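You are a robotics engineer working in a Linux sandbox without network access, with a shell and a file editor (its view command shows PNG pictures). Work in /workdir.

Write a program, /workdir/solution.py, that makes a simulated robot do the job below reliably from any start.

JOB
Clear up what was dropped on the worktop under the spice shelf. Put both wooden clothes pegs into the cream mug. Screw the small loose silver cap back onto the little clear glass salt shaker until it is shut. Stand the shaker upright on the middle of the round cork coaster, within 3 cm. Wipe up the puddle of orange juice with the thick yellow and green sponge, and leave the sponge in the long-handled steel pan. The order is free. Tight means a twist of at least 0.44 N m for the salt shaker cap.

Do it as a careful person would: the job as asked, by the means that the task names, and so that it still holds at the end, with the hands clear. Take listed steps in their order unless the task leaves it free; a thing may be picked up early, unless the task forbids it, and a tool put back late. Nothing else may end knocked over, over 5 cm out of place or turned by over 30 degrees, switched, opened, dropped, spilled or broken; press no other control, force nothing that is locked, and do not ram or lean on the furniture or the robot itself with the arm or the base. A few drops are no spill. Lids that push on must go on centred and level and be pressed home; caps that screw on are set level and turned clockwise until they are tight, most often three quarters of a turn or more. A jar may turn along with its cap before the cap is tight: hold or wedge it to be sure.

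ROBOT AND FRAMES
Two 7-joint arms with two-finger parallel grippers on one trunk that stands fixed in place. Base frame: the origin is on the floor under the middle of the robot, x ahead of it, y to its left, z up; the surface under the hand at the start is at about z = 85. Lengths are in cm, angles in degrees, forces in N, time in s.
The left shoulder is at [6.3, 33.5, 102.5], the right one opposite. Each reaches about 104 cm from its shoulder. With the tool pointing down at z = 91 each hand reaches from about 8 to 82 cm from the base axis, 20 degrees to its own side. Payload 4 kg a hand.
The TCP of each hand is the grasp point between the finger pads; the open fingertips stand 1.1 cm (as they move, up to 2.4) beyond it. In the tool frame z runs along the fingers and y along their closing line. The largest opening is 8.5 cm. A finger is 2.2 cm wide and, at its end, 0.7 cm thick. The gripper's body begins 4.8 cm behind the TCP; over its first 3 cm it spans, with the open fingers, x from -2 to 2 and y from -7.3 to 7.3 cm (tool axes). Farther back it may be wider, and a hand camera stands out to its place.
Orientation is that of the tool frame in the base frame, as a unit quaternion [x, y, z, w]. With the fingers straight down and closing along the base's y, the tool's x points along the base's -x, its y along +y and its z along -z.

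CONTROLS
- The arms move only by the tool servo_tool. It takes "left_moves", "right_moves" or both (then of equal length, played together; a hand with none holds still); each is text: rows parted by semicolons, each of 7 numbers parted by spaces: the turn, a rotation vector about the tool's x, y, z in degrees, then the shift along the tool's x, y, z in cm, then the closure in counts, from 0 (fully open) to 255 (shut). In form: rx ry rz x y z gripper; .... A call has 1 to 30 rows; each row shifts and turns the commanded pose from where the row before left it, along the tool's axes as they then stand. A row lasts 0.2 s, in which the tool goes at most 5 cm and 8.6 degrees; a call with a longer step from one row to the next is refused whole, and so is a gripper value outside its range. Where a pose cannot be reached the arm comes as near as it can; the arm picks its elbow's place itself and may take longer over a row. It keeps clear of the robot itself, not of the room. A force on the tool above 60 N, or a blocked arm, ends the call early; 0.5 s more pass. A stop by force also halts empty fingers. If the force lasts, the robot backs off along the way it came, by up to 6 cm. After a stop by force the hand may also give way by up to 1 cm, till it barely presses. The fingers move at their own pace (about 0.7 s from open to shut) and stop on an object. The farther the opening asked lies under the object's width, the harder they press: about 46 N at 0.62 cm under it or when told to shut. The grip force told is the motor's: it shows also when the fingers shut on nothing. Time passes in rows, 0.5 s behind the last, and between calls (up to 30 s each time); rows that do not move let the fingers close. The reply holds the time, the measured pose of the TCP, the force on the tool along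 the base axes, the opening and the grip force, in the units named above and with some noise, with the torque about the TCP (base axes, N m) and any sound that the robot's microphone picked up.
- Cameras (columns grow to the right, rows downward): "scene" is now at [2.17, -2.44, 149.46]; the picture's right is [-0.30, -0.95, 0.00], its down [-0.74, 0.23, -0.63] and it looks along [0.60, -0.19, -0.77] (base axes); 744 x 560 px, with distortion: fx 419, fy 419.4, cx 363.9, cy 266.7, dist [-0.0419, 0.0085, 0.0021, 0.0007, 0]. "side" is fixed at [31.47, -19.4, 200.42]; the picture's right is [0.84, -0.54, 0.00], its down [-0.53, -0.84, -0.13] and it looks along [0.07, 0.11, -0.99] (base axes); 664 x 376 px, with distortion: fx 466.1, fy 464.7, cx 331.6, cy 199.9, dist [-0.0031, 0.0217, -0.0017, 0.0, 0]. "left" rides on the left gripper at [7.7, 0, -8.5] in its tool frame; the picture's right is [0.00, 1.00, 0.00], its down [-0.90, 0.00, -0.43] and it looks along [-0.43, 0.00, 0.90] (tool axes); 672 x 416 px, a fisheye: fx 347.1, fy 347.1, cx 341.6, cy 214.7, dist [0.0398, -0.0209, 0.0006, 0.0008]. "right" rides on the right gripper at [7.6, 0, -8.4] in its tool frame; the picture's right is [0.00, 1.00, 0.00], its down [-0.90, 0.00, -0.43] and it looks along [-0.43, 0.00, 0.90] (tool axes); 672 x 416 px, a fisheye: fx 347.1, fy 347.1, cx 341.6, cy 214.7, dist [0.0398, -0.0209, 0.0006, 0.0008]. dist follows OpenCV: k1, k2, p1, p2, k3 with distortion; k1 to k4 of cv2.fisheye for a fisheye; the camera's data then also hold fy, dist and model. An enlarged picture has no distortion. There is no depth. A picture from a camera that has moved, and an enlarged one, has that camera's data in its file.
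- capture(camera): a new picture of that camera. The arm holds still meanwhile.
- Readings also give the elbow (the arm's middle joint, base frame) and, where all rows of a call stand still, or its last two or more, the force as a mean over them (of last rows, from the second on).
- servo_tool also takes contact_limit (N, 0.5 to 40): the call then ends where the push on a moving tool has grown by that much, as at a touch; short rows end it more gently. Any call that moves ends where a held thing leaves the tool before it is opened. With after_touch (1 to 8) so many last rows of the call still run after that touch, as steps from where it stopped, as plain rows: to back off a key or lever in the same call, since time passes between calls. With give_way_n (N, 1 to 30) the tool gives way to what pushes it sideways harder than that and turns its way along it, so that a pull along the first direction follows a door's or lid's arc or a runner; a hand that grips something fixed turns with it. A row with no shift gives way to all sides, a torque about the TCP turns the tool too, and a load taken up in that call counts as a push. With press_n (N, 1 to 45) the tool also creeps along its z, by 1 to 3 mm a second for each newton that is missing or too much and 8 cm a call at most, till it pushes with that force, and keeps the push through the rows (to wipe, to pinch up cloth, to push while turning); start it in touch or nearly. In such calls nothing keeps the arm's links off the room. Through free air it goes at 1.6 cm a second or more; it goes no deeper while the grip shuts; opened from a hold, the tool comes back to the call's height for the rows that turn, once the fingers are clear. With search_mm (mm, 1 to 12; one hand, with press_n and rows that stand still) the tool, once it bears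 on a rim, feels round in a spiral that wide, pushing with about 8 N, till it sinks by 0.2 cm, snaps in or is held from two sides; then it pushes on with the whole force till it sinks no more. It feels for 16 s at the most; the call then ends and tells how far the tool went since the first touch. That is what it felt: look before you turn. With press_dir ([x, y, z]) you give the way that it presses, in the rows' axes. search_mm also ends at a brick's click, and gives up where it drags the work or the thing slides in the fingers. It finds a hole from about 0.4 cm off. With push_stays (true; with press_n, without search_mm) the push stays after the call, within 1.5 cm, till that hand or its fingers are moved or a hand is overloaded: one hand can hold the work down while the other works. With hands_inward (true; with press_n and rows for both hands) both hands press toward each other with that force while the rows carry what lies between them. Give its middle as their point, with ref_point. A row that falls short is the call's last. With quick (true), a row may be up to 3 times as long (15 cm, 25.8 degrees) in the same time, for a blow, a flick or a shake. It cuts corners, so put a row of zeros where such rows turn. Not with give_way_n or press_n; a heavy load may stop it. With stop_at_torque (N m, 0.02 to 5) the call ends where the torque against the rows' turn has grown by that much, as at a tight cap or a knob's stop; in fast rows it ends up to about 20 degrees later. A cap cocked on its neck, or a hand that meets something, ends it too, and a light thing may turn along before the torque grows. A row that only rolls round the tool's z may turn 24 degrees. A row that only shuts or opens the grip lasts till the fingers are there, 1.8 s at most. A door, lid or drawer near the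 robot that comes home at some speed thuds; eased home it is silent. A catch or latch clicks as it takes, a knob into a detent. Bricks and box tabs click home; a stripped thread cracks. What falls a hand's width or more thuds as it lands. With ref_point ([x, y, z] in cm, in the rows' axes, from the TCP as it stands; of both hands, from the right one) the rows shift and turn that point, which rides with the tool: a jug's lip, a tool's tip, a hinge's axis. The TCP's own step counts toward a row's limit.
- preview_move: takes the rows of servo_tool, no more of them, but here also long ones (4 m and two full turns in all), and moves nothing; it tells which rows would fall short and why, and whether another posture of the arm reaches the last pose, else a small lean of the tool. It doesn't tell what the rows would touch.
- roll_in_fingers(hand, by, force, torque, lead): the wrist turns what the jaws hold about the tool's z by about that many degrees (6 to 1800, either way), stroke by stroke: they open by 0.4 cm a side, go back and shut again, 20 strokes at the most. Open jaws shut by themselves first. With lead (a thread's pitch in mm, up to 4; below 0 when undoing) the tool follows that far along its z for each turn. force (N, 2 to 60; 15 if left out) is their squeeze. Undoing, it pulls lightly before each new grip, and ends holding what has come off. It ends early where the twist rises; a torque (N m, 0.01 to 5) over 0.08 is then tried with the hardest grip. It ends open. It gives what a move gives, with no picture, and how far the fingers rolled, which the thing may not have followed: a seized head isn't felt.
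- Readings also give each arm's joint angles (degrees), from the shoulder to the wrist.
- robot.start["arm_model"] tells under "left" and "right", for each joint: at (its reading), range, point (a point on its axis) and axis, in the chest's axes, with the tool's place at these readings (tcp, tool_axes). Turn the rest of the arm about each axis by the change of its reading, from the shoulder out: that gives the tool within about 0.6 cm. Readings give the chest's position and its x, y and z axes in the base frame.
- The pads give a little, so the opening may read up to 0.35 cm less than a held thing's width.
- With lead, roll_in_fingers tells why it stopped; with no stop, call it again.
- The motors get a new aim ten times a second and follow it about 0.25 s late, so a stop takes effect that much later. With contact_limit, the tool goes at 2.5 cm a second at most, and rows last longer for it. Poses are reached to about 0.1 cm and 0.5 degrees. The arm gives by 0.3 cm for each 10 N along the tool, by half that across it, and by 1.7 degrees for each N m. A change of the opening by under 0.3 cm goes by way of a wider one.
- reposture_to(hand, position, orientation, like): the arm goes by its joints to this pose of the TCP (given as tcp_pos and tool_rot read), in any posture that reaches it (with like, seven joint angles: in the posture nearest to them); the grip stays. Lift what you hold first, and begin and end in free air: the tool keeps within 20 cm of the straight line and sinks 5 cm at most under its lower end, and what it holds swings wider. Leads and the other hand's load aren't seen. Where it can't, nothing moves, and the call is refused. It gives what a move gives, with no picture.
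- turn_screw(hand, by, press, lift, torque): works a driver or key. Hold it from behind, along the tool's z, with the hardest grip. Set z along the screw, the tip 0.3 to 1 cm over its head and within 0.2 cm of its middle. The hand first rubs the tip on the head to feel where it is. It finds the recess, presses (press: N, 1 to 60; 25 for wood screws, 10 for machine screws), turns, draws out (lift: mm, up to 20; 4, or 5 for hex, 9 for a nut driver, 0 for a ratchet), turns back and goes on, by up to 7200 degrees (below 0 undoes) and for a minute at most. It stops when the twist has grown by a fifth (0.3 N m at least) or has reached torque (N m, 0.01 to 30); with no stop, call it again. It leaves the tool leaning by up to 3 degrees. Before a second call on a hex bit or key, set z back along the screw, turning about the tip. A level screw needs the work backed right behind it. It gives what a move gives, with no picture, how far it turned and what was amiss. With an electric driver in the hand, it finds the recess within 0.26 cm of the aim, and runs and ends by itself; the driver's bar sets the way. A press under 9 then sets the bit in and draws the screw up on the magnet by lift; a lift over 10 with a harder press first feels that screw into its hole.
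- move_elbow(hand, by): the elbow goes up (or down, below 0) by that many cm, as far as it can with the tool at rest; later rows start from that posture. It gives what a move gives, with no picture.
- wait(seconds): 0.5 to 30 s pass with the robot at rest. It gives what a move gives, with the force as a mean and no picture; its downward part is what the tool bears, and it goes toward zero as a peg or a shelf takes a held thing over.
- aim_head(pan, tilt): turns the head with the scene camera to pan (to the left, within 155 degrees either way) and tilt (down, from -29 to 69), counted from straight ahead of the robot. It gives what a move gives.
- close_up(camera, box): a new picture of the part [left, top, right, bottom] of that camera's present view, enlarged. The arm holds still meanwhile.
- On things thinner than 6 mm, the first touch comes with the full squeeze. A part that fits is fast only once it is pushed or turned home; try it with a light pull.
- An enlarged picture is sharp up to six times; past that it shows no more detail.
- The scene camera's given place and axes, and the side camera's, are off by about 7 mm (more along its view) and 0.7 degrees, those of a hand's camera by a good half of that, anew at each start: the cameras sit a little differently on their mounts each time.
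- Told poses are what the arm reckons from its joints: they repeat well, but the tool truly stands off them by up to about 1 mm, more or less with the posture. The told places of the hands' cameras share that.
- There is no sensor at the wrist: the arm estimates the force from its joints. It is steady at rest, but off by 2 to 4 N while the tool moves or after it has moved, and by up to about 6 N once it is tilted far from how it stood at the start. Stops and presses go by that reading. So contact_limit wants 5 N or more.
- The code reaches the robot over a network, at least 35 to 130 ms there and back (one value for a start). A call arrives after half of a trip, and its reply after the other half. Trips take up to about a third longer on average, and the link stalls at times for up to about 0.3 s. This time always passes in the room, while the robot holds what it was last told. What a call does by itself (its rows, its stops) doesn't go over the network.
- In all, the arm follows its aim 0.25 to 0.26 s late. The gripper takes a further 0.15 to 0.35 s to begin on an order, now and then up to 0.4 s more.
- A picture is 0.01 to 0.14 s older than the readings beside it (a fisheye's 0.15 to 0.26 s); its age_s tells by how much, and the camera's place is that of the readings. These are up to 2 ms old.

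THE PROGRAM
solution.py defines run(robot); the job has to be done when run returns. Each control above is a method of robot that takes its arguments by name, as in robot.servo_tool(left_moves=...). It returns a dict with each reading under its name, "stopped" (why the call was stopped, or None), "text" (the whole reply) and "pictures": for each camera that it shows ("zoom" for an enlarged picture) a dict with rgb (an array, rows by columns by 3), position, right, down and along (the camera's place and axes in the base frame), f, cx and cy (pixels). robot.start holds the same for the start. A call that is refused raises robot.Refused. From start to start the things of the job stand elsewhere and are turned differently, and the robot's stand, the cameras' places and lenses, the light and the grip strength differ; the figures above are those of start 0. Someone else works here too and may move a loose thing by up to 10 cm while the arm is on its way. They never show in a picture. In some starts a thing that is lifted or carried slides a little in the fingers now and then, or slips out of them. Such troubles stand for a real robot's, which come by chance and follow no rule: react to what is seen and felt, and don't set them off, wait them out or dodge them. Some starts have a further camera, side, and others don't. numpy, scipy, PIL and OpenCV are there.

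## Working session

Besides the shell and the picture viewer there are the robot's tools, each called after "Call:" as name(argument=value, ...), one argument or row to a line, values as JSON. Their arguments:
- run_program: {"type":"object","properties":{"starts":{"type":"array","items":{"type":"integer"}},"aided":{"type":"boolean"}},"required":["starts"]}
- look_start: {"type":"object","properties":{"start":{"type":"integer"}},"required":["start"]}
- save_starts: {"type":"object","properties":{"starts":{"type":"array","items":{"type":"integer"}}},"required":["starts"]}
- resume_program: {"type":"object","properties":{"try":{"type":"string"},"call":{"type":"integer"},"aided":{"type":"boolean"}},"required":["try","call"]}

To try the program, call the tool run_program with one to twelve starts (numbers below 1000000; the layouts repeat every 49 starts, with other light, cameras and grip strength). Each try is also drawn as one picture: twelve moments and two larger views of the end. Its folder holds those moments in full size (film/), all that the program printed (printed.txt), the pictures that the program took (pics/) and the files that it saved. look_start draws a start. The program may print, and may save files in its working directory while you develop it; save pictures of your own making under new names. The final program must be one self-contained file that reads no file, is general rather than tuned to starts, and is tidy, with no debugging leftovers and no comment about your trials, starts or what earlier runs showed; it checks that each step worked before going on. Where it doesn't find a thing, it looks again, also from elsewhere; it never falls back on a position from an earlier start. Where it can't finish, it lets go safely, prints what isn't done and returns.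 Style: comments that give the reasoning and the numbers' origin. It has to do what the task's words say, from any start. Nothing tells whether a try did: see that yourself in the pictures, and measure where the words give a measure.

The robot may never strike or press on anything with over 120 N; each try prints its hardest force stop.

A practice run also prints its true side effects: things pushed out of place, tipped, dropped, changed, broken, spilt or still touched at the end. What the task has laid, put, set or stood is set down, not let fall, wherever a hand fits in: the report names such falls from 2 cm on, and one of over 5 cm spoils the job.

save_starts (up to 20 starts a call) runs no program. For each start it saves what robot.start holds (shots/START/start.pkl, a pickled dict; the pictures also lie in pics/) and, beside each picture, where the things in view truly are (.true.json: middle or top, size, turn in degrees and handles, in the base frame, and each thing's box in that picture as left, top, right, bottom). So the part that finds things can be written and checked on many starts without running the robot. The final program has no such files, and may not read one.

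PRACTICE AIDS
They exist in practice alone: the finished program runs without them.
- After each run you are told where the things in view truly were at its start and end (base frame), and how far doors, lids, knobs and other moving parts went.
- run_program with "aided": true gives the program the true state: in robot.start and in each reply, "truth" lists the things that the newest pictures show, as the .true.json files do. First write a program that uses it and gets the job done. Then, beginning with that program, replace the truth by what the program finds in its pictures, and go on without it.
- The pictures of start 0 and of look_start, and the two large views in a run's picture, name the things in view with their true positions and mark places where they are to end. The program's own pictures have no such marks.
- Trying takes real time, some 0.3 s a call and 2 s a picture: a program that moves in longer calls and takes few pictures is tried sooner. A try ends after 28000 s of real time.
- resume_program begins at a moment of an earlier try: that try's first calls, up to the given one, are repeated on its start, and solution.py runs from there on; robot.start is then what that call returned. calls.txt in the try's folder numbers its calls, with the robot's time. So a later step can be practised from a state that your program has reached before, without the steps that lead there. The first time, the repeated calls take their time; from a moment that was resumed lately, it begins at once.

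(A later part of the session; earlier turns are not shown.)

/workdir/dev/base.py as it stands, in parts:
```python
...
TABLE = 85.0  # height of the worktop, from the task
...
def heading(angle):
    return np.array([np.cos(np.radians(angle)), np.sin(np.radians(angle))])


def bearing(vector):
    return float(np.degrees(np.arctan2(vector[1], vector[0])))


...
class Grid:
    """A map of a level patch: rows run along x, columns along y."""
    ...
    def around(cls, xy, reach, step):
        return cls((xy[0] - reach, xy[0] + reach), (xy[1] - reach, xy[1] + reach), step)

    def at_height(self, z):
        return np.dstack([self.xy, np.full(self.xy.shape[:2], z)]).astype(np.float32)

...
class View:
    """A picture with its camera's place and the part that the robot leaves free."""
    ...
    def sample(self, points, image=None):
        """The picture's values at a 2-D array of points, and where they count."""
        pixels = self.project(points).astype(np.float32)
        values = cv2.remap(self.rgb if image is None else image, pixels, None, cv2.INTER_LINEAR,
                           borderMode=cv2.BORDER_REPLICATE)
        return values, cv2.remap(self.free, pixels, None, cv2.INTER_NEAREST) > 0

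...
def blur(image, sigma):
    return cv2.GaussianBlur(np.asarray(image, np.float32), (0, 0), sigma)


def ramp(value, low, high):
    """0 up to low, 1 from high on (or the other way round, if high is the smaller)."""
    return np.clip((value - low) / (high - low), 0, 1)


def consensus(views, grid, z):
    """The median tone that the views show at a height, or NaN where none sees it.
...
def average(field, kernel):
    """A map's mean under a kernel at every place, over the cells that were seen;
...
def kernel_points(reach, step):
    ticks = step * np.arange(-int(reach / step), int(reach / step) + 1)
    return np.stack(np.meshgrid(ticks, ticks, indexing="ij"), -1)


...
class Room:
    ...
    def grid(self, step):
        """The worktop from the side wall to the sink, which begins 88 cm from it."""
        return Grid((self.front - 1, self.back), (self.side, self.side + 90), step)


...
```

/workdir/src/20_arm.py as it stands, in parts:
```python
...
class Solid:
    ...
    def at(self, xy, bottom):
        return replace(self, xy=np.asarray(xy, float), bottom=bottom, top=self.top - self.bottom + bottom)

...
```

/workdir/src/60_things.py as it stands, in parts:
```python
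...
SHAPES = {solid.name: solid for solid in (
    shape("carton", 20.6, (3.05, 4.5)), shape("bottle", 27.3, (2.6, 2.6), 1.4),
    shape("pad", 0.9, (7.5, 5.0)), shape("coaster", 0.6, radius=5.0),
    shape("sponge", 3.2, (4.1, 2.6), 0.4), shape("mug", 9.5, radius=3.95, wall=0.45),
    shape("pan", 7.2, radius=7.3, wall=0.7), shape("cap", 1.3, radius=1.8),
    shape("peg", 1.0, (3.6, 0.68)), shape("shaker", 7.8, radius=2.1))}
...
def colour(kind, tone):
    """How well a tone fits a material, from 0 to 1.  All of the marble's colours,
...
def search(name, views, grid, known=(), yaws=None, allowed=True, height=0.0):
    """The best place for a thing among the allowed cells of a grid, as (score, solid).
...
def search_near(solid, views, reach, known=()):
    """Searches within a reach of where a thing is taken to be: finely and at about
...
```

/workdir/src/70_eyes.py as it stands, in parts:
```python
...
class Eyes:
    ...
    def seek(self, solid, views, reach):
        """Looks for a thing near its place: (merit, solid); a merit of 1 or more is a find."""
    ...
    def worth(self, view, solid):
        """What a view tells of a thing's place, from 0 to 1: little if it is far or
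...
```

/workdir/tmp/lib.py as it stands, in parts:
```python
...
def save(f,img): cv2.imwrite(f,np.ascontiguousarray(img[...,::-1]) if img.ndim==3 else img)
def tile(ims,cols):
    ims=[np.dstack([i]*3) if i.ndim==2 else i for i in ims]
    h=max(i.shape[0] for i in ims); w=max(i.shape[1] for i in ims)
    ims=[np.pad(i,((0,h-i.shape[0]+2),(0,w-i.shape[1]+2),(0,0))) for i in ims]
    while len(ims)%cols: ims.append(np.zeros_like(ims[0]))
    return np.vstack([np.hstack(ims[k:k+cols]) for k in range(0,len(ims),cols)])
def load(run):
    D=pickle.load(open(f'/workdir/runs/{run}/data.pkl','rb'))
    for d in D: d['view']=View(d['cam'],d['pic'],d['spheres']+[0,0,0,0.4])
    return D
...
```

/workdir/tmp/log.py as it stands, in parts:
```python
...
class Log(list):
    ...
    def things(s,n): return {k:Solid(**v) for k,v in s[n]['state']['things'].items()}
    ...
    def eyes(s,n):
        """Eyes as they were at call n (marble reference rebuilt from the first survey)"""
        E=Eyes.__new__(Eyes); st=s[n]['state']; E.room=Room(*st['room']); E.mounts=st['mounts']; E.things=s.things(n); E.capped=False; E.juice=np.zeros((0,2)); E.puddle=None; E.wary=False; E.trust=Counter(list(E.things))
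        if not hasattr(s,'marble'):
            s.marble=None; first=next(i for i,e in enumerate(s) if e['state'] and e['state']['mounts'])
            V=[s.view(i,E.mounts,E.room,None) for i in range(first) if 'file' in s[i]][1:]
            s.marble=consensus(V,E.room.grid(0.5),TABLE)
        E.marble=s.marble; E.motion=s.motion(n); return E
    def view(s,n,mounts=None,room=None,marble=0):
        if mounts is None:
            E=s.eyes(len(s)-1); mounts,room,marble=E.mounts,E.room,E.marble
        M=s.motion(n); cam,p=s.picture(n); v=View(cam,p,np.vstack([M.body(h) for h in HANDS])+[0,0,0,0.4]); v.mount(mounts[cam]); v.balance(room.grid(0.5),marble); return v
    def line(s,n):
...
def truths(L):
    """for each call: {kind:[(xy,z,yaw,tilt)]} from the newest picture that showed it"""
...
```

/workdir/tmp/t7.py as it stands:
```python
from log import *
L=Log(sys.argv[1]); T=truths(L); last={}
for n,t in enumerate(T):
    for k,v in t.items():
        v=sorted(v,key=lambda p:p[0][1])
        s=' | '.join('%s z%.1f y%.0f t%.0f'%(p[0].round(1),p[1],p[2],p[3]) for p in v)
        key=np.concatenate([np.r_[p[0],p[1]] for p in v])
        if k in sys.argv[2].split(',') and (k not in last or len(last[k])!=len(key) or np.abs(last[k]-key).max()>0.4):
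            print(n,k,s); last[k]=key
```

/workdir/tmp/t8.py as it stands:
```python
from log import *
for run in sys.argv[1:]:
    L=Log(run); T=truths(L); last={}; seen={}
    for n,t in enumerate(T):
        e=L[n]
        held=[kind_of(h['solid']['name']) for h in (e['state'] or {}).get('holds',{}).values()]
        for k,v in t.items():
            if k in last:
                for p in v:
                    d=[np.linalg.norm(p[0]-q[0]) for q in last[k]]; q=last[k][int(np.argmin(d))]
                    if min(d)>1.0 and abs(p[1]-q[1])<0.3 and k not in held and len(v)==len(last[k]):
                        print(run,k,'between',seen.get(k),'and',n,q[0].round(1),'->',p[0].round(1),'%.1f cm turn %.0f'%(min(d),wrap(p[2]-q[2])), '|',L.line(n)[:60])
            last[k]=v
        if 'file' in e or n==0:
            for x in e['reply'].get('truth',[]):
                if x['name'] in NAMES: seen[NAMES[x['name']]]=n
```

```bash
cd /workdir/tmp; export OMP_NUM_THREADS=1; python3 t8.py $(ls ../runs | grep -E '^0(2[9]|3)')
```

```text
029_start0 peg between 281 and 289 [51.   7.4] -> [43.7  4.6] 7.8 cm turn -28 | 289 529s capture survey<_run_code<_run_module_as_main 319_sc
031_start10 peg between 306 and 315 [69.3 12. ] -> [69.2 13.8] 1.8 cm turn 0 | 315 616s capture survey<_run_code<_run_module_as_main 348_sc
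031_start10 peg between 306 and 315 [54.4 12. ] -> [54.4 13.7] 1.7 cm turn 51 | 315 616s capture survey<_run_code<_run_module_as_main 348_sc
031_start10 mug between 306 and 315 [54.4 11.9] -> [54.5 13.6] 1.7 cm turn 51 | 315 616s capture survey<_run_code<_run_module_as_main 348_sc
031_start12 peg between 75 and 83 [ 25.5 -27.7] -> [ 29.1 -35.2] 8.3 cm turn -25 | 83 170s capture survey<_run_code<_run_module_as_main 102_sce
031_start25 peg between 79 and 87 [ 49.7 -29.2] -> [ 59.  -32.3] 9.8 cm turn -33 | 87 165s capture survey<_run_code<_run_module_as_main 103_sce
031_start9 peg between 47 and 55 [34.3 -8.8] -> [27.1 -7. ] 7.4 cm turn 63 | 55 106s capture survey<_run_code<_run_module_as_main 067_sce
```

```bash
cd /workdir/tmp; export OMP_NUM_THREADS=1; ls ../runs/*/log.pkl | head -8; python3 t8.py $(ls ../runs/02[6-8]*/log.pkl | cut -d/ -f3); grep -h "from where it was" ../runs/02*/printed.txt ../runs/030*/printed.txt; python3 log.py 031_start9 194 208 | cut -c1-200; python3 t7.py 031_start9 coaster,shaker
```

```text
../runs/005_start0/log.pkl
../runs/014_start0/log.pkl
../runs/014_start3/log.pkl
../runs/029_start0/log.pkl
../runs/029_start3/log.pkl
../runs/030_start0/log.pkl
../runs/030_start1/log.pkl
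../runs/030_start2/log.pkl
[172] The carton is 2 cm from where it was.
194 382s sv set_fingers<pick<stand_shaker l [ 43.  43. 112.   0.   0.  10.] o6.60 F[-0. -1. -1.]
195 386s sv trace<carry<approach l [ 41.1  -0.9  97.6  -0.1 -40.  -90.3] o6.60 F[-0. -2. -3.]
196 386s capture check<approach<pick 224_scene.png
197 386s capture check<approach<pick 225_left.png
198 387s sv trace<carry<approach l [ 41.2  -0.9  97.6  -0.1 -40.  -90.3] o6.60 F[-0. -2. -3.]
199 392s sv trace<feel_to<pick l [ 41.2  -5.4  90.3   0.1 -40.1 -89.8] o6.60 F[ 1.  0. -2.]
200 393s sv set_fingers<pick<stand_shaker l [ 41.2  -5.4  90.3   0.2 -39.9 -89.7] o3.72 F[ 1.  0. -2.]
201 394s sv trace<carry<pick l [ 41.3  -5.3  91.7  -0.1 -40.  -90.3] o3.72 F[ 1. -1. -4.]
202 401s sv trace<carry<approach l [ 29.5 -39.5  99.3  10.3 -38.3 -74.9] o3.67 F[ 2. -1. -2.]
203 403s sv trace<carry<approach l [ 30.7 -43.5  92.5  10.8 -38.8 -74.4] o3.67 F[ 2. -1. -2.]
204 403s capture check<approach<drop 232_scene.png
205 403s capture check<approach<drop 233_left.png
206 404s sv trace<travel<park r [ 41.  -36.  113.    0.   -0.   -0.3] o6.00 F[-2.  2. -1.]
207 411s sv trace<carry<approach l [ 41.3  -5.4  91.9   0.2 -40.  -89.4] o3.67 F[ 0. -0. -2.]
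0 shaker [41.3 -6. ] z88.9 y-23 t0
0 coaster [ 30.8 -44.2] z85.3 y70 t0
204 shaker [ 30.9 -43.9] z91.1 y-22 t0
209 shaker [41.3 -5.9] z90.5 y-37 t0
217 shaker [41.3 -5.9] z88.9 y-37 t0
314 shaker [ 31.  -44.3] z91.1 y-37 t0
318 shaker [ 30.8 -44.2] z89.5 y-37 t0ls: cannot access '../runs/02[6-8]*/log.pkl': No such file or directory
```

```bash
cd /workdir/tmp; export OMP_NUM_THREADS=1; python3 - <<'E'
from log import *
L=Log('031_start9')
ims=[]
for n in (204,205):
    im=cv2.imread(L[n]['file'])[...,::-1]; ims.append(np.clip(im*1.5,0,255).astype(np.uint8))
    E=L.eyes(n); E.capped=True; v=L.view(n); c=E.things['coaster']; print(n,c.xy,E.worth(v,c),E.seek(c,[v],1.5))
    g=Grid.around(c.xy,9,0.05); f=colour('coaster',consensus([v],g,85.4)); ims.append(np.nan_to_num(f*255,nan=100).astype(np.uint8))
    t=consensus([v],g,85.4); m=(np.linalg.norm(g.xy-c.xy,axis=-1)<4.5)&np.isfinite(t[...,0]); print(np.percentile(t[m],[10,50,90],axis=0))
save('o.png',tile(ims,2))
E
cat ../runs/027_start0/printed.txt ../runs/028_start0/printed.txt | head -40
```

```text
204 [ 30.89 -44.02] 0.0 (2.246285229921341, Solid(name='coaster', xy=array([ 30.65, -43.85]), top=85.6, half=(0.0, 0.0), radius=5.0, yaw=0.0, wall=0.0, bottom=85.0))
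[[0.23 0.23 0.  ]
 [0.28 0.33 0.16]
 [0.3  0.37 0.25]]
205 [ 30.89 -44.02] 0.026566610931722374 (-2.5, None)
10 rim 95.24 | hook -0.01/46 | hook 0.30/42 | p12 0.34/42 | p18 0.43/41 | p24 0.74/39 | end z94.50 d0,1,39 t1/1
40 rim 95.32 | hook 0.41/42 | p12 0.47/41 | p18 0.73/39 | end z94.59 d0,0,39 t0/0
70 rim 95.32 | hook -0.01/45 | hook 0.31/41 | p12 0.38/41 | p18 0.68/39 | end z94.64 d1,1,39 t2/2
100 rim 95.36 | hook 0.15/44 | hook 0.21/44 | p12 0.25/43 | p18 0.36/42 | p24 0.53/41 | hook 0.53/41 | p12 0.75/38 | end z94.61 d0,1,38 t2/2
130 rim 95.32 | hook 0.43/41 | p12 0.49/41 | p18 0.70/39 | end z94.62 d0,0,39 t0/0
160 rim 95.29 | hook 0.44/41 | p12 0.68/39 | end z94.61 d-1,1,39 t0/0
190 rim 95.36 | hook 0.32/42 | p12 0.42/41 | p18 0.68/39 | end z94.68 d0,0,39 t0/0
220 rim 95.23 | hook 0.21/43 | p12 0.26/42 | p18 0.40/42 | p24 0.78/39 | end z94.45 d-1,-1,39 t2/2
250 rim 95.47 | hook 0.40/42 | p12 0.45/42 | p18 0.75/39 | end z94.72 d0,-1,39 t1/1
280 rim 95.43 | hook 0.34/42 | p12 0.40/41 | p18 0.51/41 | p24 0.85/39 | end z94.58 d0,-1,39 t1/1
310 rim 95.36 | hook 0.37/43 | p12 0.41/42 | p18 0.50/41 | p24 0.83/39 | end z94.53 d0,0,39 t1/1
340 rim 95.37 | hook 0.33/43 | p12 0.40/42 | p18 0.48/41 | p24 0.87/39 | end z94.50 d0,0,39 t1/1
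idle [-0.1 -0.6] 33.0
0 [ 34.44  -7.4   94.09   0.02  -0.16 -74.89] 6.0 152.0 [92.1, 93.4] [0.55 0.09] None
0 [  34.2    -7.35   94.03   -0.27   -0.21 -104.79] -24.0 152.0 [92.1, 93.4] [0.51 0.02] None
0 [  34.07   -7.15   94.02   -0.34   -0.39 -134.82] -53.0 152.0 [92.0, 93.4] [0.52 0.22] None
idle [ 0.04 -0.49] -51.0
1 [ 34.6   -7.27  94.15  -0.26  -0.52 -74.89] -79.0 148.0 [92.0, 93.4] [0.64 0.1 ] None
1 [  34.41   -7.21   94.1    -0.59   -0.74 -104.95] -108.0 148.0 [92.0, 93.3] [0.62 0.06] None
1 [  34.28   -7.03   94.07   -0.91   -0.5  -134.82] -138.0 148.0 [91.9, 93.3] [0.5  0.03] None
idle [ 0.06 -0.47] -121.0
2 [ 34.69  -7.19  94.53   0.12  -0.96 -75.3 ] -149.0 153.0 [91.9, 93.3] [0.45 0.12] None
2 [  34.47   -7.1    94.47   -0.02   -0.73 -105.21] -179.0 153.0 [91.9, 93.3] [0.4 0. ] None
2 [  34.34   -6.91   94.42   -0.23   -0.34 -135.23] 152.0 153.0 [91.9, 93.2] [ 0.51 -0.08] None
idle [-0.04 -0.41] -142.0
3 [ 34.88  -6.97  94.68   0.59  -0.74 -75.37] -170.0 149.0 [91.9, 93.2] [0.44 0.1 ] None
3 [  34.66   -6.92   94.62    0.51   -0.48 -105.21] 161.0 149.0 [91.9, 93.2] [0.33 0.09] None
3 [  34.57   -6.71   94.57    0.24   -0.27 -134.97] 133.0 148.0 [91.8, 93.2] [0.56 0.21] None
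idle [-0.15 -0.43] -135.0
4 [ 34.86  -6.79  94.53   0.27  -0.21 -75.05] -163.0 153.0 [91.9, 93.3] [ 0.36 -0.06] None
4 [  34.68   -6.75   94.48   -0.09   -0.07 -105.11] 166.0 153.0 [91.9, 93.2] [0.43 0.12] None
4 [  34.51   -6.56   94.44    0.17    0.19 -135.08] 137.0 153.0 [91.8, 93.2] [ 0.46 -0.1 ] None
undo 0.3 [  34.72   -6.51   94.46    0.51    0.01 -125.59] 146.0 [ 0.42 -0.01] None
undo 0.45 [  34.8    -6.38   94.49    0.51    0.05 -115.58] 155.0 [ 0.51 -0.03] None
undo 0.6 [  34.77   -6.24   94.51    0.55    0.42 -105.53] 165.0 [0.39 0.11] None
undo 0.75 [ 34.76  -6.16  94.53   0.43   0.55 -95.59] 174.0 [ 0.36 -0.06] None
undo 0.9 [ 34.72  -6.01  94.55   0.19   1.39 -85.87] -176.0 [ 0.28 -0.29] None
['rim 95.25', 'hook 0.34/42', 'p12 0.42/41', 'p18 0.71/39', 'end z94.54 d0,1,39 t0/0'] {'name': 'salt shaker', 'centre': [32.4, -10.4, 88.9], 'size': [4.2, 4.2, 7.8], 'yaw': 42.0, 'tilt': 0, 'foot_top_z': [85.0, 92.8]} [ 32.33 -10.51  94.54   0.42   0.21 -98.19]
idle [ 0.42 -0.17] -171.0
0 [  32.29  -10.5    93.96   -0.18   -0.14 -103.49] 165.0 42.0 [92.1, 93.5] [ 0.49 -0.16] NoneTraceback (most recent call last):
  File "<stdin>", line 8, in <module>
    return _quantile_unchecked(
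        a, q, axis, out, overwrite_input, method, keepdims, weights)
    return _ureduce(a,
                    func=_quantile_ureduce_func,
    ...<5 lines>...
                    overwrite_input=overwrite_input,
                    method=method)
    r = func(a, **kwargs)
    result = _quantile(arr,
                       quantiles=q,
    ...<2 lines>...
                       out=out,
                       weights=wgt)
    slices_having_nans = np.isnan(arr[-1, ...])
                                  ~~~^^^^^^^^^
IndexError: index -1 is out of bounds for axis 0 with size 0
```

View /workdir/tmp/o.png

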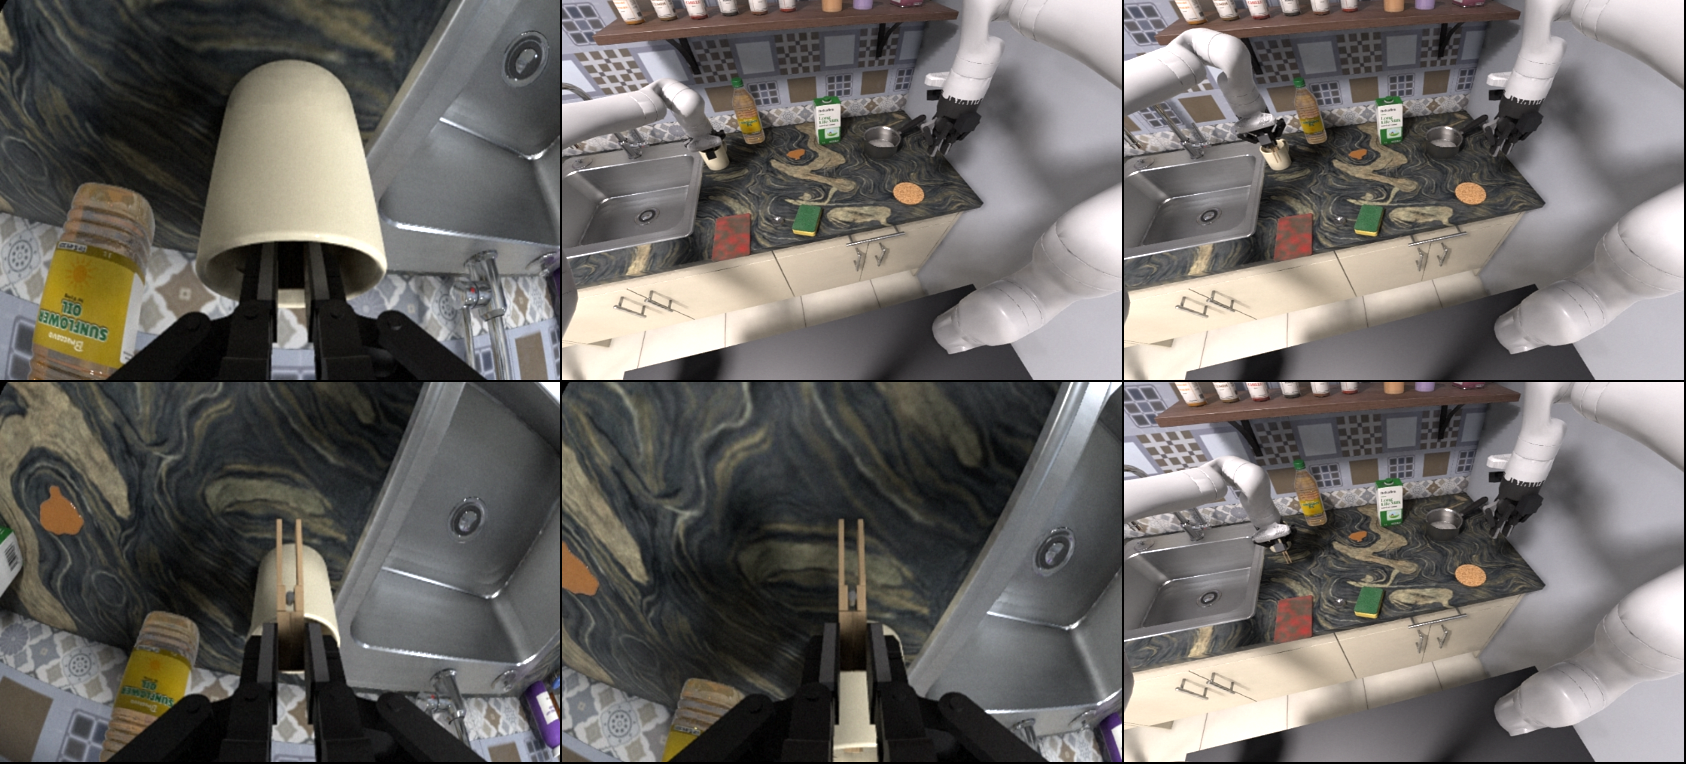

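```bash
cd /workdir/tmp; export OMP_NUM_THREADS=1; cat ../runs/029_start3/printed.txt ../runs/029_start0/printed.txt | cut -c1-140; python3 - <<'E'
from log import *
for run in('029_start3','029_start0'):
    L=Log(run); last=None
    for n,e in enumerate(L):
        if e['state'] and 'mug' in e['state']['things']:
            xy=e['state']['things']['mug']['xy']
            if last is None or np.linalg.norm(xy-last)>1: print(run,n,xy,L.line(n)[:80]); last=xy
E
```

```text
[64] 70 s: put the peg 1 into the mug.
[86] 122 s: put the peg 2 into the mug.
[107] 173 s: wipe up the juice and leave the sponge in the pan.
[147] 257 s: screw the cap onto the shaker.
[224] 410 s: stand the shaker on the coaster.
[280] All done.
[50] 69 s: put the peg 1 into the mug.
[65] Trouble: the mug is not where it was.
[115] 172 s: put the peg 2 into the mug.
[119] The peg 1 has moved by 11 cm.
[127] The peg 1 has moved by 11 cm.
[137] 217 s: wipe up the juice and leave the sponge in the pan.
[172] 288 s: screw the cap onto the shaker.
[246] 433 s: stand the shaker on the coaster.
[261] The coaster has moved by 2 cm.
[274] 476 s: put the peg 1 into the mug.
[285] Trouble: the peg 1 is not in the left hand.
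[322] 556 s: stand the shaker on the coaster.
[322] Trouble: the shaker has not been found.
[360] 601 s: stand the shaker on the coaster.
[360] Trouble: the shaker has not been found.
029_start3 39 [55.91 20.73] 39 45s close_up zoom<scan_for_shaker<find_open_shaker 046_zoom.png
029_start0 41 [60.64 18.13] 41 51s close_up zoom<scan_for_shaker<find_open_shaker 048_zoom.png
```

```bash
cd /workdir/tmp; export OMP_NUM_THREADS=1; cat t3.py; cat > t9.py <<'E'
# collects the views at every look at the mug, for the foot score
from log import *
out=[]
for run in sys.argv[1:]:
    L=Log(run); T=truths(L); E=L.eyes(len(L)-1)
    for n,e in enumerate(L):
        if e['name']=='capture' and ('check' in e['stack'] or 'has_left' in e['stack']) and 'mug' in e['state']['things']:
            tgt='put_peg_away' in e['stack'] and 'drop' in e['stack']
            if not tgt and (e['args']['camera']!='scene' or n%3): continue
            v=L.view(n,E.mounts,E.room,E.marble); m=L.things(n)['mug']
            xy=T[n]['mug'][0][0] if 'mug' in T[n] else m.xy
            v.rgb=v.rgb.astype(np.uint8); v.tone=v.tone.astype(np.float16)
            out.append((run,n,tgt,'has_left' in e['stack'],xy,{k:vars(s) for k,s in L.things(n).items()},vars(v)))
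pickle.dump(out,open('mugviews.pkl','wb')); print(len(out))
E
time python3 t9.py $(ls ../runs | grep -E '^03'); ls -la mugviews.pkl
```

```text
from log import *
for run in sys.argv[1:]:
  L=Log(run); TT=truths(L); print(run)
  for n,e in enumerate(L):
    if e['name']=='capture' and ('check' in e['stack'] or 'has_left' in e['stack']) and e['args']['camera']!='scene':
        E=L.eyes(n); m=n-1 if 'check' in e['stack'] else n+1
        if L[m]['name']!='capture': continue
        V=[L.view(n),L.view(m)]; o=''
        for name,s in list(E.things.items()):
            if name in('shaker',): continue
            t=min(TT[n].get(kind_of(name),[(s.xy,0,0)]),key=lambda t:np.linalg.norm(t[0]-s.xy))
            e0=np.linalg.norm(s.xy-t[0]); r=E.track(name,V,True); e1=np.linalg.norm(E.things[name].xy-t[0])
            if r is False or e1>0.5 or e0>0.5: o+=' | %s %s %.1f->%.1f'%(name,r,e0,e1)
        print(n,e['args']['camera'],o)
260
-rw-r--r-- 1 agent agent 982348154 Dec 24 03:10 mugviews.pkl
real	0m27.465s
user	0m23.886s
sys	0m3.426s
```

```bash
cd /workdir/tmp; export OMP_NUM_THREADS=1; cat > t10.py <<'E'
from lib import *
D=pickle.load(open('mugviews.pkl','rb'))
def mk(d):
    v=View.__new__(View); v.__dict__.update(d); v.rgb=v.rgb.astype(np.float32); v.tone=v.tone.astype(np.float32); return v
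rows=[]
ims=[]
for run,n,tgt,hl,xy,things,d in D:
    if not tgt: continue
    v=mk(d); to=bearing(v.position[:2]-xy)
    ang=to+np.arange(-50,51,10); H=np.arange(1.0,5,0.5)
    P=np.array([[np.r_[xy+3.9*heading(a),TABLE+h] for a in ang] for h in H])
    t,seen=v.sample(P,v.tone)
    dist=np.linalg.norm(v.position[:2]-xy)
    g=Grid.around(xy,9,0.1); tone=consensus([v],g,TABLE+0.4)
    im=np.nan_to_num(ramp(tone[...,2],-1,2.5)*255,nan=0).astype(np.uint8); im=np.dstack([im]*3); cv2.circle(im,(90,90),38,(255,0,0),1); ims.append(im)
    print(run[4:],n,v.camera,'HL' if hl else '  ','d %.0f h %.0f seen %.2f'%(dist,v.position[2]-TABLE,seen.mean()), np.percentile(t[seen],[10,50,90],axis=0).T.round(2).tolist() if seen.any() else '') if len(ims)%4==0 or len(ims)%4==1 and len(ims)<60 else 0
save('o.png',tile(ims[:96],12))
E
python3 t10.py | cut -c1-150 | head -70
```

```text
start0 61 scene    d 62 h 64 seen 1.00 [[0.04, 0.05, 0.07], [0.07, 0.09, 0.11], [0.17, 0.59, 0.76]]
start0 66 scene HL d 62 h 64 seen 0.61 [[0.04, 0.05, 0.06], [0.06, 0.09, 0.12], [0.08, 0.47, 0.77]]
start0 84 scene    d 62 h 64 seen 1.00 [[0.04, 0.05, 0.06], [0.06, 0.08, 0.1], [0.2, 0.66, 0.9]]
start0 89 scene HL d 62 h 64 seen 0.22 [[0.03, 0.05, 0.06], [0.07, 0.1, 0.12], [-0.08, 0.17, 0.34]]
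start1 54 scene    d 71 h 65 seen 1.00 [[0.05, 0.06, 0.07], [0.08, 0.1, 0.11], [0.11, 0.79, 1.06]]
start1 60 scene HL d 71 h 65 seen 0.78 [[0.05, 0.06, 0.07], [0.08, 0.1, 0.12], [0.06, 0.65, 0.97]]
start1 77 scene    d 71 h 65 seen 1.00 [[0.05, 0.06, 0.07], [0.09, 0.1, 0.11], [0.1, 0.76, 1.06]]
start1 82 scene HL d 71 h 65 seen 0.75 [[0.05, 0.06, 0.07], [0.09, 0.1, 0.12], [0.05, 0.6, 0.93]]
start2 331 scene    d 74 h 64 seen 1.00 [[0.05, 0.06, 0.08], [0.08, 0.09, 0.14], [0.62, 1.03, 1.18]]
start2 336 scene HL d 74 h 64 seen 0.00 
start2 352 scene    d 74 h 64 seen 1.00 [[0.05, 0.06, 0.08], [0.08, 0.1, 0.13], [0.61, 1.03, 1.18]]
start2 357 scene HL d 74 h 64 seen 0.58 [[0.05, 0.06, 0.07], [0.08, 0.09, 0.1], [0.8, 1.07, 1.18]]
start4 55 scene    d 57 h 64 seen 1.00 [[0.05, 0.06, 0.07], [0.07, 0.09, 0.1], [0.09, 0.43, 0.6]]
start4 61 scene HL d 57 h 64 seen 0.45 [[0.05, 0.06, 0.07], [0.07, 0.08, 0.1], [0.05, 0.26, 0.47]]
start4 78 scene    d 57 h 64 seen 1.00 [[0.05, 0.06, 0.07], [0.07, 0.09, 0.1], [0.09, 0.43, 0.61]]
start4 84 scene HL d 57 h 64 seen 0.27 [[0.05, 0.06, 0.07], [0.07, 0.08, 0.1], [-0.0, 0.18, 0.35]]
start5 63 scene    d 60 h 64 seen 1.00 [[0.06, 0.07, 0.08], [0.08, 0.1, 0.13], [0.06, 0.47, 0.86]]
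start5 68 scene HL d 60 h 64 seen 0.60 [[0.05, 0.06, 0.08], [0.08, 0.1, 0.12], [0.07, 0.52, 0.79]]
start5 85 scene    d 60 h 64 seen 1.00 [[0.06, 0.06, 0.07], [0.08, 0.1, 0.13], [0.37, 0.91, 1.15]]
start5 90 scene HL d 60 h 64 seen 0.67 [[0.05, 0.06, 0.07], [0.07, 0.1, 0.15], [0.28, 0.71, 0.99]]
start6 58 scene    d 69 h 65 seen 1.00 [[0.05, 0.07, 0.08], [0.08, 0.1, 0.13], [0.12, 0.55, 0.9]]
start6 63 scene HL d 69 h 65 seen 0.70 [[0.05, 0.06, 0.08], [0.09, 0.11, 0.13], [-0.05, 0.26, 0.51]]
start6 81 scene    d 69 h 65 seen 1.00 [[0.05, 0.06, 0.08], [0.09, 0.1, 0.12], [0.15, 0.45, 0.77]]
start6 86 scene HL d 69 h 65 seen 0.09 [[0.04, 0.06, 0.07], [0.08, 0.11, 0.13], [-0.15, 0.05, 0.41]]
start10 60 scene    d 56 h 64 seen 1.00 [[0.05, 0.06, 0.07], [0.07, 0.09, 0.1], [0.27, 0.77, 0.98]]
start10 65 scene HL d 56 h 64 seen 0.41 [[0.05, 0.06, 0.07], [0.06, 0.09, 0.11], [0.15, 0.74, 0.9]]
start10 359 scene    d 56 h 64 seen 1.00 [[0.05, 0.06, 0.07], [0.08, 0.09, 0.11], [0.14, 0.59, 0.76]]
start10 364 scene HL d 56 h 64 seen 0.84 [[0.05, 0.06, 0.07], [0.07, 0.1, 0.11], [0.09, 0.56, 0.75]]
start11 58 scene    d 74 h 63 seen 1.00 [[0.04, 0.06, 0.09], [0.08, 0.12, 0.17], [-0.13, 0.17, 0.74]]
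start11 63 scene HL d 74 h 63 seen 1.00 [[0.03, 0.06, 0.1], [0.08, 0.13, 0.22], [-0.21, 0.1, 0.45]]
start11 86 scene HL d 74 h 63 seen 0.94 [[0.04, 0.06, 0.08], [0.08, 0.1, 0.16], [-0.04, 0.33, 1.15]]
start12 64 scene HL d 47 h 64 seen 0.31 [[0.06, 0.07, 0.08], [0.09, 0.11, 0.15], [0.24, 0.69, 1.02]]
start12 141 scene HL d 47 h 64 seen 0.45 [[0.06, 0.06, 0.07], [0.08, 0.09, 0.1], [0.93, 1.08, 1.19]]
start15 123 scene HL d 62 h 64 seen 0.64 [[0.03, 0.05, 0.06], [0.07, 0.09, 0.11], [-0.01, 0.37, 0.9]]
start15 168 scene HL d 62 h 64 seen 0.00 
start16 67 scene HL d 67 h 63 seen 0.97 [[0.04, 0.07, 0.09], [0.07, 0.12, 0.17], [-0.14, 0.13, 0.29]]
start16 90 scene HL d 67 h 63 seen 0.83 [[0.04, 0.06, 0.08], [0.06, 0.09, 0.12], [0.17, 0.56, 0.94]]
start25 68 scene HL d 80 h 66 seen 0.99 [[0.04, 0.05, 0.06], [0.08, 0.1, 0.12], [0.13, 0.83, 1.07]]
start25 150 scene HL d 80 h 66 seen 0.99 [[0.04, 0.05, 0.06], [0.08, 0.1, 0.13], [0.07, 0.69, 1.02]]
start25 158 scene HL d 80 h 66 seen 0.00 
start25 342 scene HL d 80 h 66 seen 1.00 [[0.04, 0.05, 0.07], [0.08, 0.1, 0.14], [-0.04, 0.28, 0.6]]
start26 78 scene HL d 57 h 65 seen 0.74 [[0.05, 0.07, 0.08], [0.09, 0.1, 0.12], [0.01, 0.44, 0.7]]
start26 101 scene HL d 57 h 65 seen 0.36 [[0.06, 0.07, 0.08], [0.1, 0.11, 0.12], [-0.02, 0.1, 0.24]]
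start27 71 scene HL d 70 h 64 seen 0.48 [[0.03, 0.06, 0.09], [0.06, 0.09, 0.14], [-0.06, 0.13, 0.9]]
start29 72 scene HL d 54 h 64 seen 0.03 [[0.05, 0.06, 0.07], [0.09, 0.12, 0.13], [-0.17, -0.1, 0.0]]
start29 96 scene HL d 54 h 64 seen 0.03 [[0.05, 0.07, 0.08], [0.1, 0.11, 0.12], [-0.13, -0.11, 0.04]]
start7 62 scene HL d 63 h 64 seen 0.20 [[0.06, 0.07, 0.08], [0.08, 0.1, 0.14], [0.0, 0.48, 0.82]]
start7 86 scene HL d 63 h 64 seen 0.00 
start8 62 scene HL d 57 h 64 seen 0.00 
start8 85 scene HL d 57 h 64 seen 0.66 [[0.04, 0.06, 0.07], [0.08, 0.1, 0.13], [0.19, 0.76, 0.88]]
start9 111 scene HL d 58 h 64 seen 0.00 
start9 266 scene HL d 58 h 64 seen 1.00 [[0.06, 0.07, 0.07], [0.08, 0.11, 0.13], [0.19, 0.59, 0.79]]
```

View /workdir/tmp/o.png

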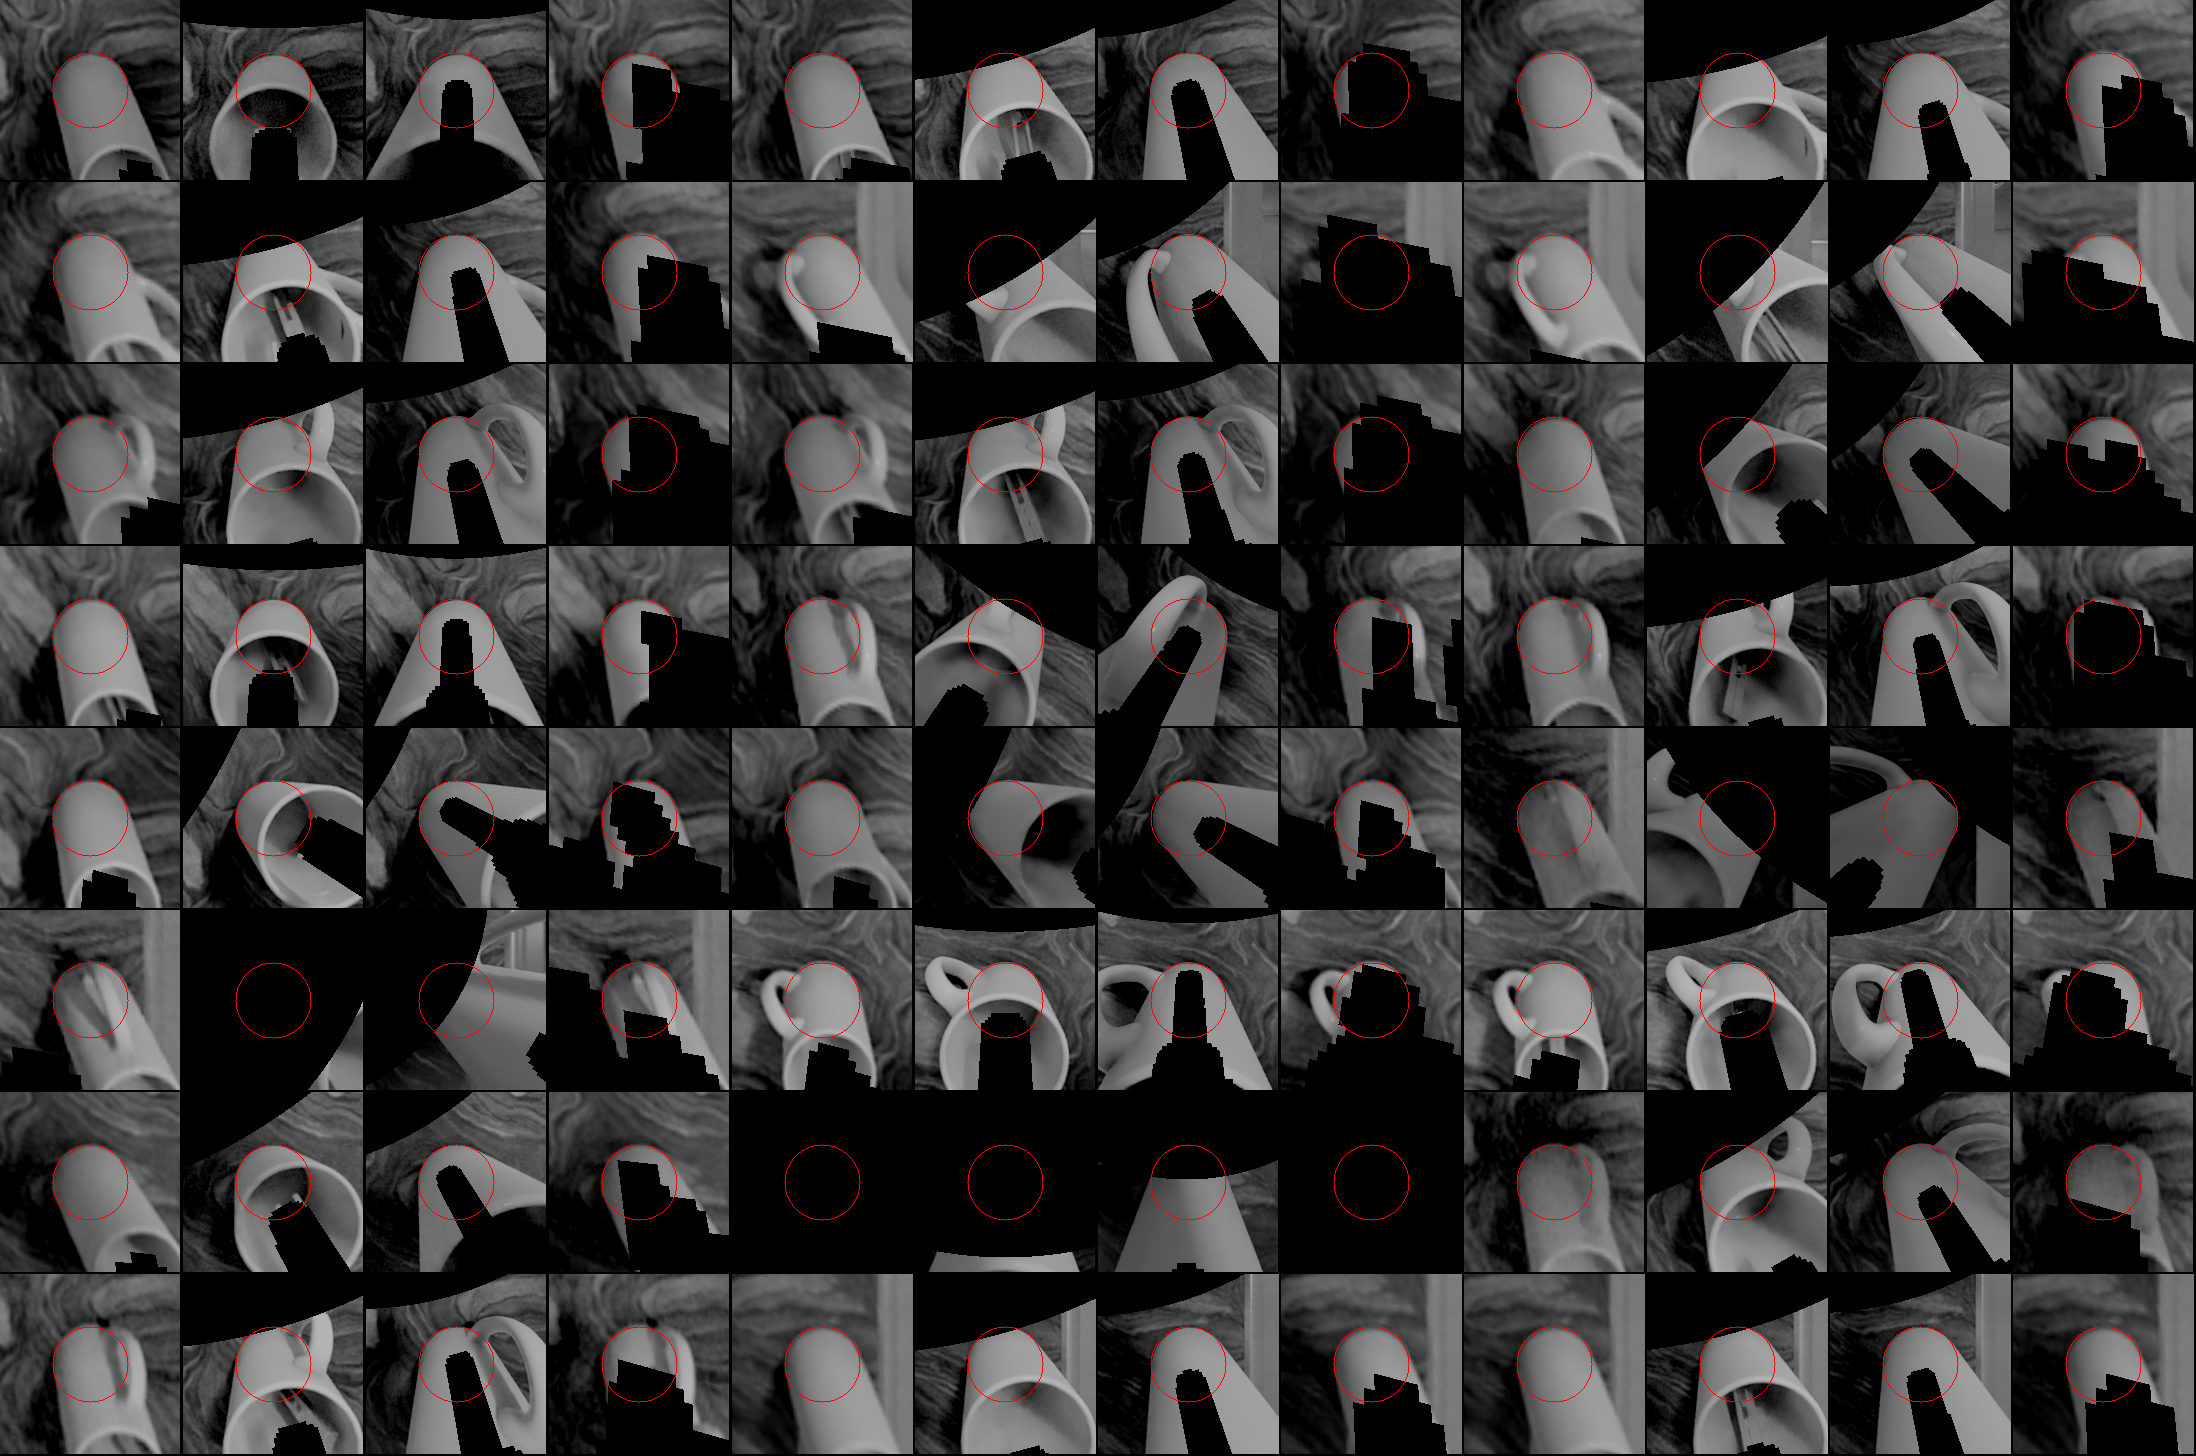

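```bash
cd /workdir/tmp; export OMP_NUM_THREADS=1; cat > t10.py <<'E'
from lib import *
D=pickle.load(open('mugviews.pkl','rb'))
def mk(d):
    v=View.__new__(View); v.__dict__.update(d); v.rgb=v.rgb.astype(np.float32); v.tone=v.tone.astype(np.float32); return v
def foot_map(mug, view, grid, c=0.5, span=90):
    light, seen = view.sample(grid.at_height(TABLE + 0.4), view.tone[..., 2])
    slope = np.dstack(np.gradient(blur(light, 0.15 / grid.step), grid.step))
    slope /= np.hypot(np.linalg.norm(slope, axis=-1), c)[..., None]
    slope[~seen] = np.nan
    points = kernel_points(4.3, grid.step)
    radius = np.linalg.norm(points, axis=-1)+1e-6
    arc = np.exp(-0.5 * ((radius - 3.8) / 0.15) ** 2) * (points @ heading(bearing(view.position[:2] - mug)) > 0)
    return -average(slope[...,0], arc*points[...,0]/radius)*2/np.pi - average(slope[...,1], arc*points[...,1]/radius)*2/np.pi
R=[]
for run,n,tgt,hl,xy,things,d in D:
    v=mk(d); g=Grid.around(xy,16,0.15); s=foot_map(xy,v,g); r=np.linalg.norm(g.xy-xy,axis=-1)
    s=np.nan_to_num(s,nan=-1); a=np.where(r<1.3,s,-1); b=np.where((r>2)&(r<11),s,-1)
    mug=SHAPES['mug'].at(xy,TABLE); r1,f1=search_near(mug,[v],1.5)
    gg=Grid.around(xy,16,0.15); r2,f2=search('mug',[v],gg,allowed=(r>2)&(r<11))
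    R.append((a.max(),r.flat[a.argmax()],b.max(),r1,r2,v.camera=='scene',hl,tgt))
R=np.array(R,float); np.save('foot.npy',R)
for name,m in (('scene hover',(R[:,5]==1)&(R[:,6]==0)&(R[:,7]==1)),('hand hover',(R[:,5]==0)&(R[:,6]==0)),('scene in',(R[:,5]==1)&(R[:,6]==1)),('hand in',(R[:,5]==0)&(R[:,6]==1)),('scene other',R[:,7]==0)):
    print(name,m.sum()); 
    for k,l in enumerate(('foot true','err','foot false','rim true','rim false')): print('   ',l,np.percentile(R[m,k],[0,10,25,50,75,90,100]))
E
python3 t10.py
```

```text
scene hover 37
    foot true [-1.    0.63  0.81  0.9   0.91  0.92  0.92]
    err [ 0.07  0.07  0.11  0.22  0.35  1.19 22.63]
    foot false [-1.    0.38  0.44  0.46  0.48  0.54  0.58]
    rim true [-1.   -1.    0.7   0.88  0.96  1.01  1.06]
    rim false [-1.    0.4   0.5   0.52  0.54  0.61  0.71]
hand hover 37
    foot true [-1.   -1.    0.47  0.7   0.84  0.87  0.91]
    err [ 0.07  0.13  0.21  0.35  1.1  22.63 22.63]
    foot false [0.19 0.43 0.5  0.53 0.57 0.58 0.6 ]
    rim true [-1.    0.72  0.82  0.86  0.92  0.94  0.97]
    rim false [0.22 0.27 0.28 0.31 0.36 0.37 0.44]
scene in 50
    foot true [-1.   -1.    0.2   0.87  0.91  0.92  0.94]
    err [ 0.07  0.07  0.11  0.35  1.27 22.63 22.63]
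    foot false [-1.    0.31  0.41  0.45  0.49  0.57  0.68]
    rim true [-1.   -1.   -1.   -1.   -1.    0.82  1.03]
    rim false [-1.    0.18  0.26  0.53  0.65  0.71  0.79]
hand in 37
    foot true [-1.   -1.    0.71  0.78  0.89  0.91  0.92]
    err [ 0.07  0.11  0.21  0.28  0.4  22.63 22.63]
    foot false [0.35 0.4  0.43 0.52 0.55 0.59 0.85]
    rim true [-1.   -0.33  0.27  0.42  0.56  0.63  0.69]
    rim false [0.14 0.23 0.24 0.27 0.33 0.36 0.42]
scene other 112
    foot true [-1.   -1.    0.59  0.84  0.9   0.91  0.93]
    err [ 0.07  0.07  0.11  0.24  1.24 22.63 22.63]
    foot false [-1.    0.36  0.43  0.47  0.49  0.53  0.77]
    rim true [-1.   -1.    0.77  0.85  0.95  0.98  1.03]
    rim false [-1.    0.18  0.42  0.48  0.52  0.55  0.63]
```

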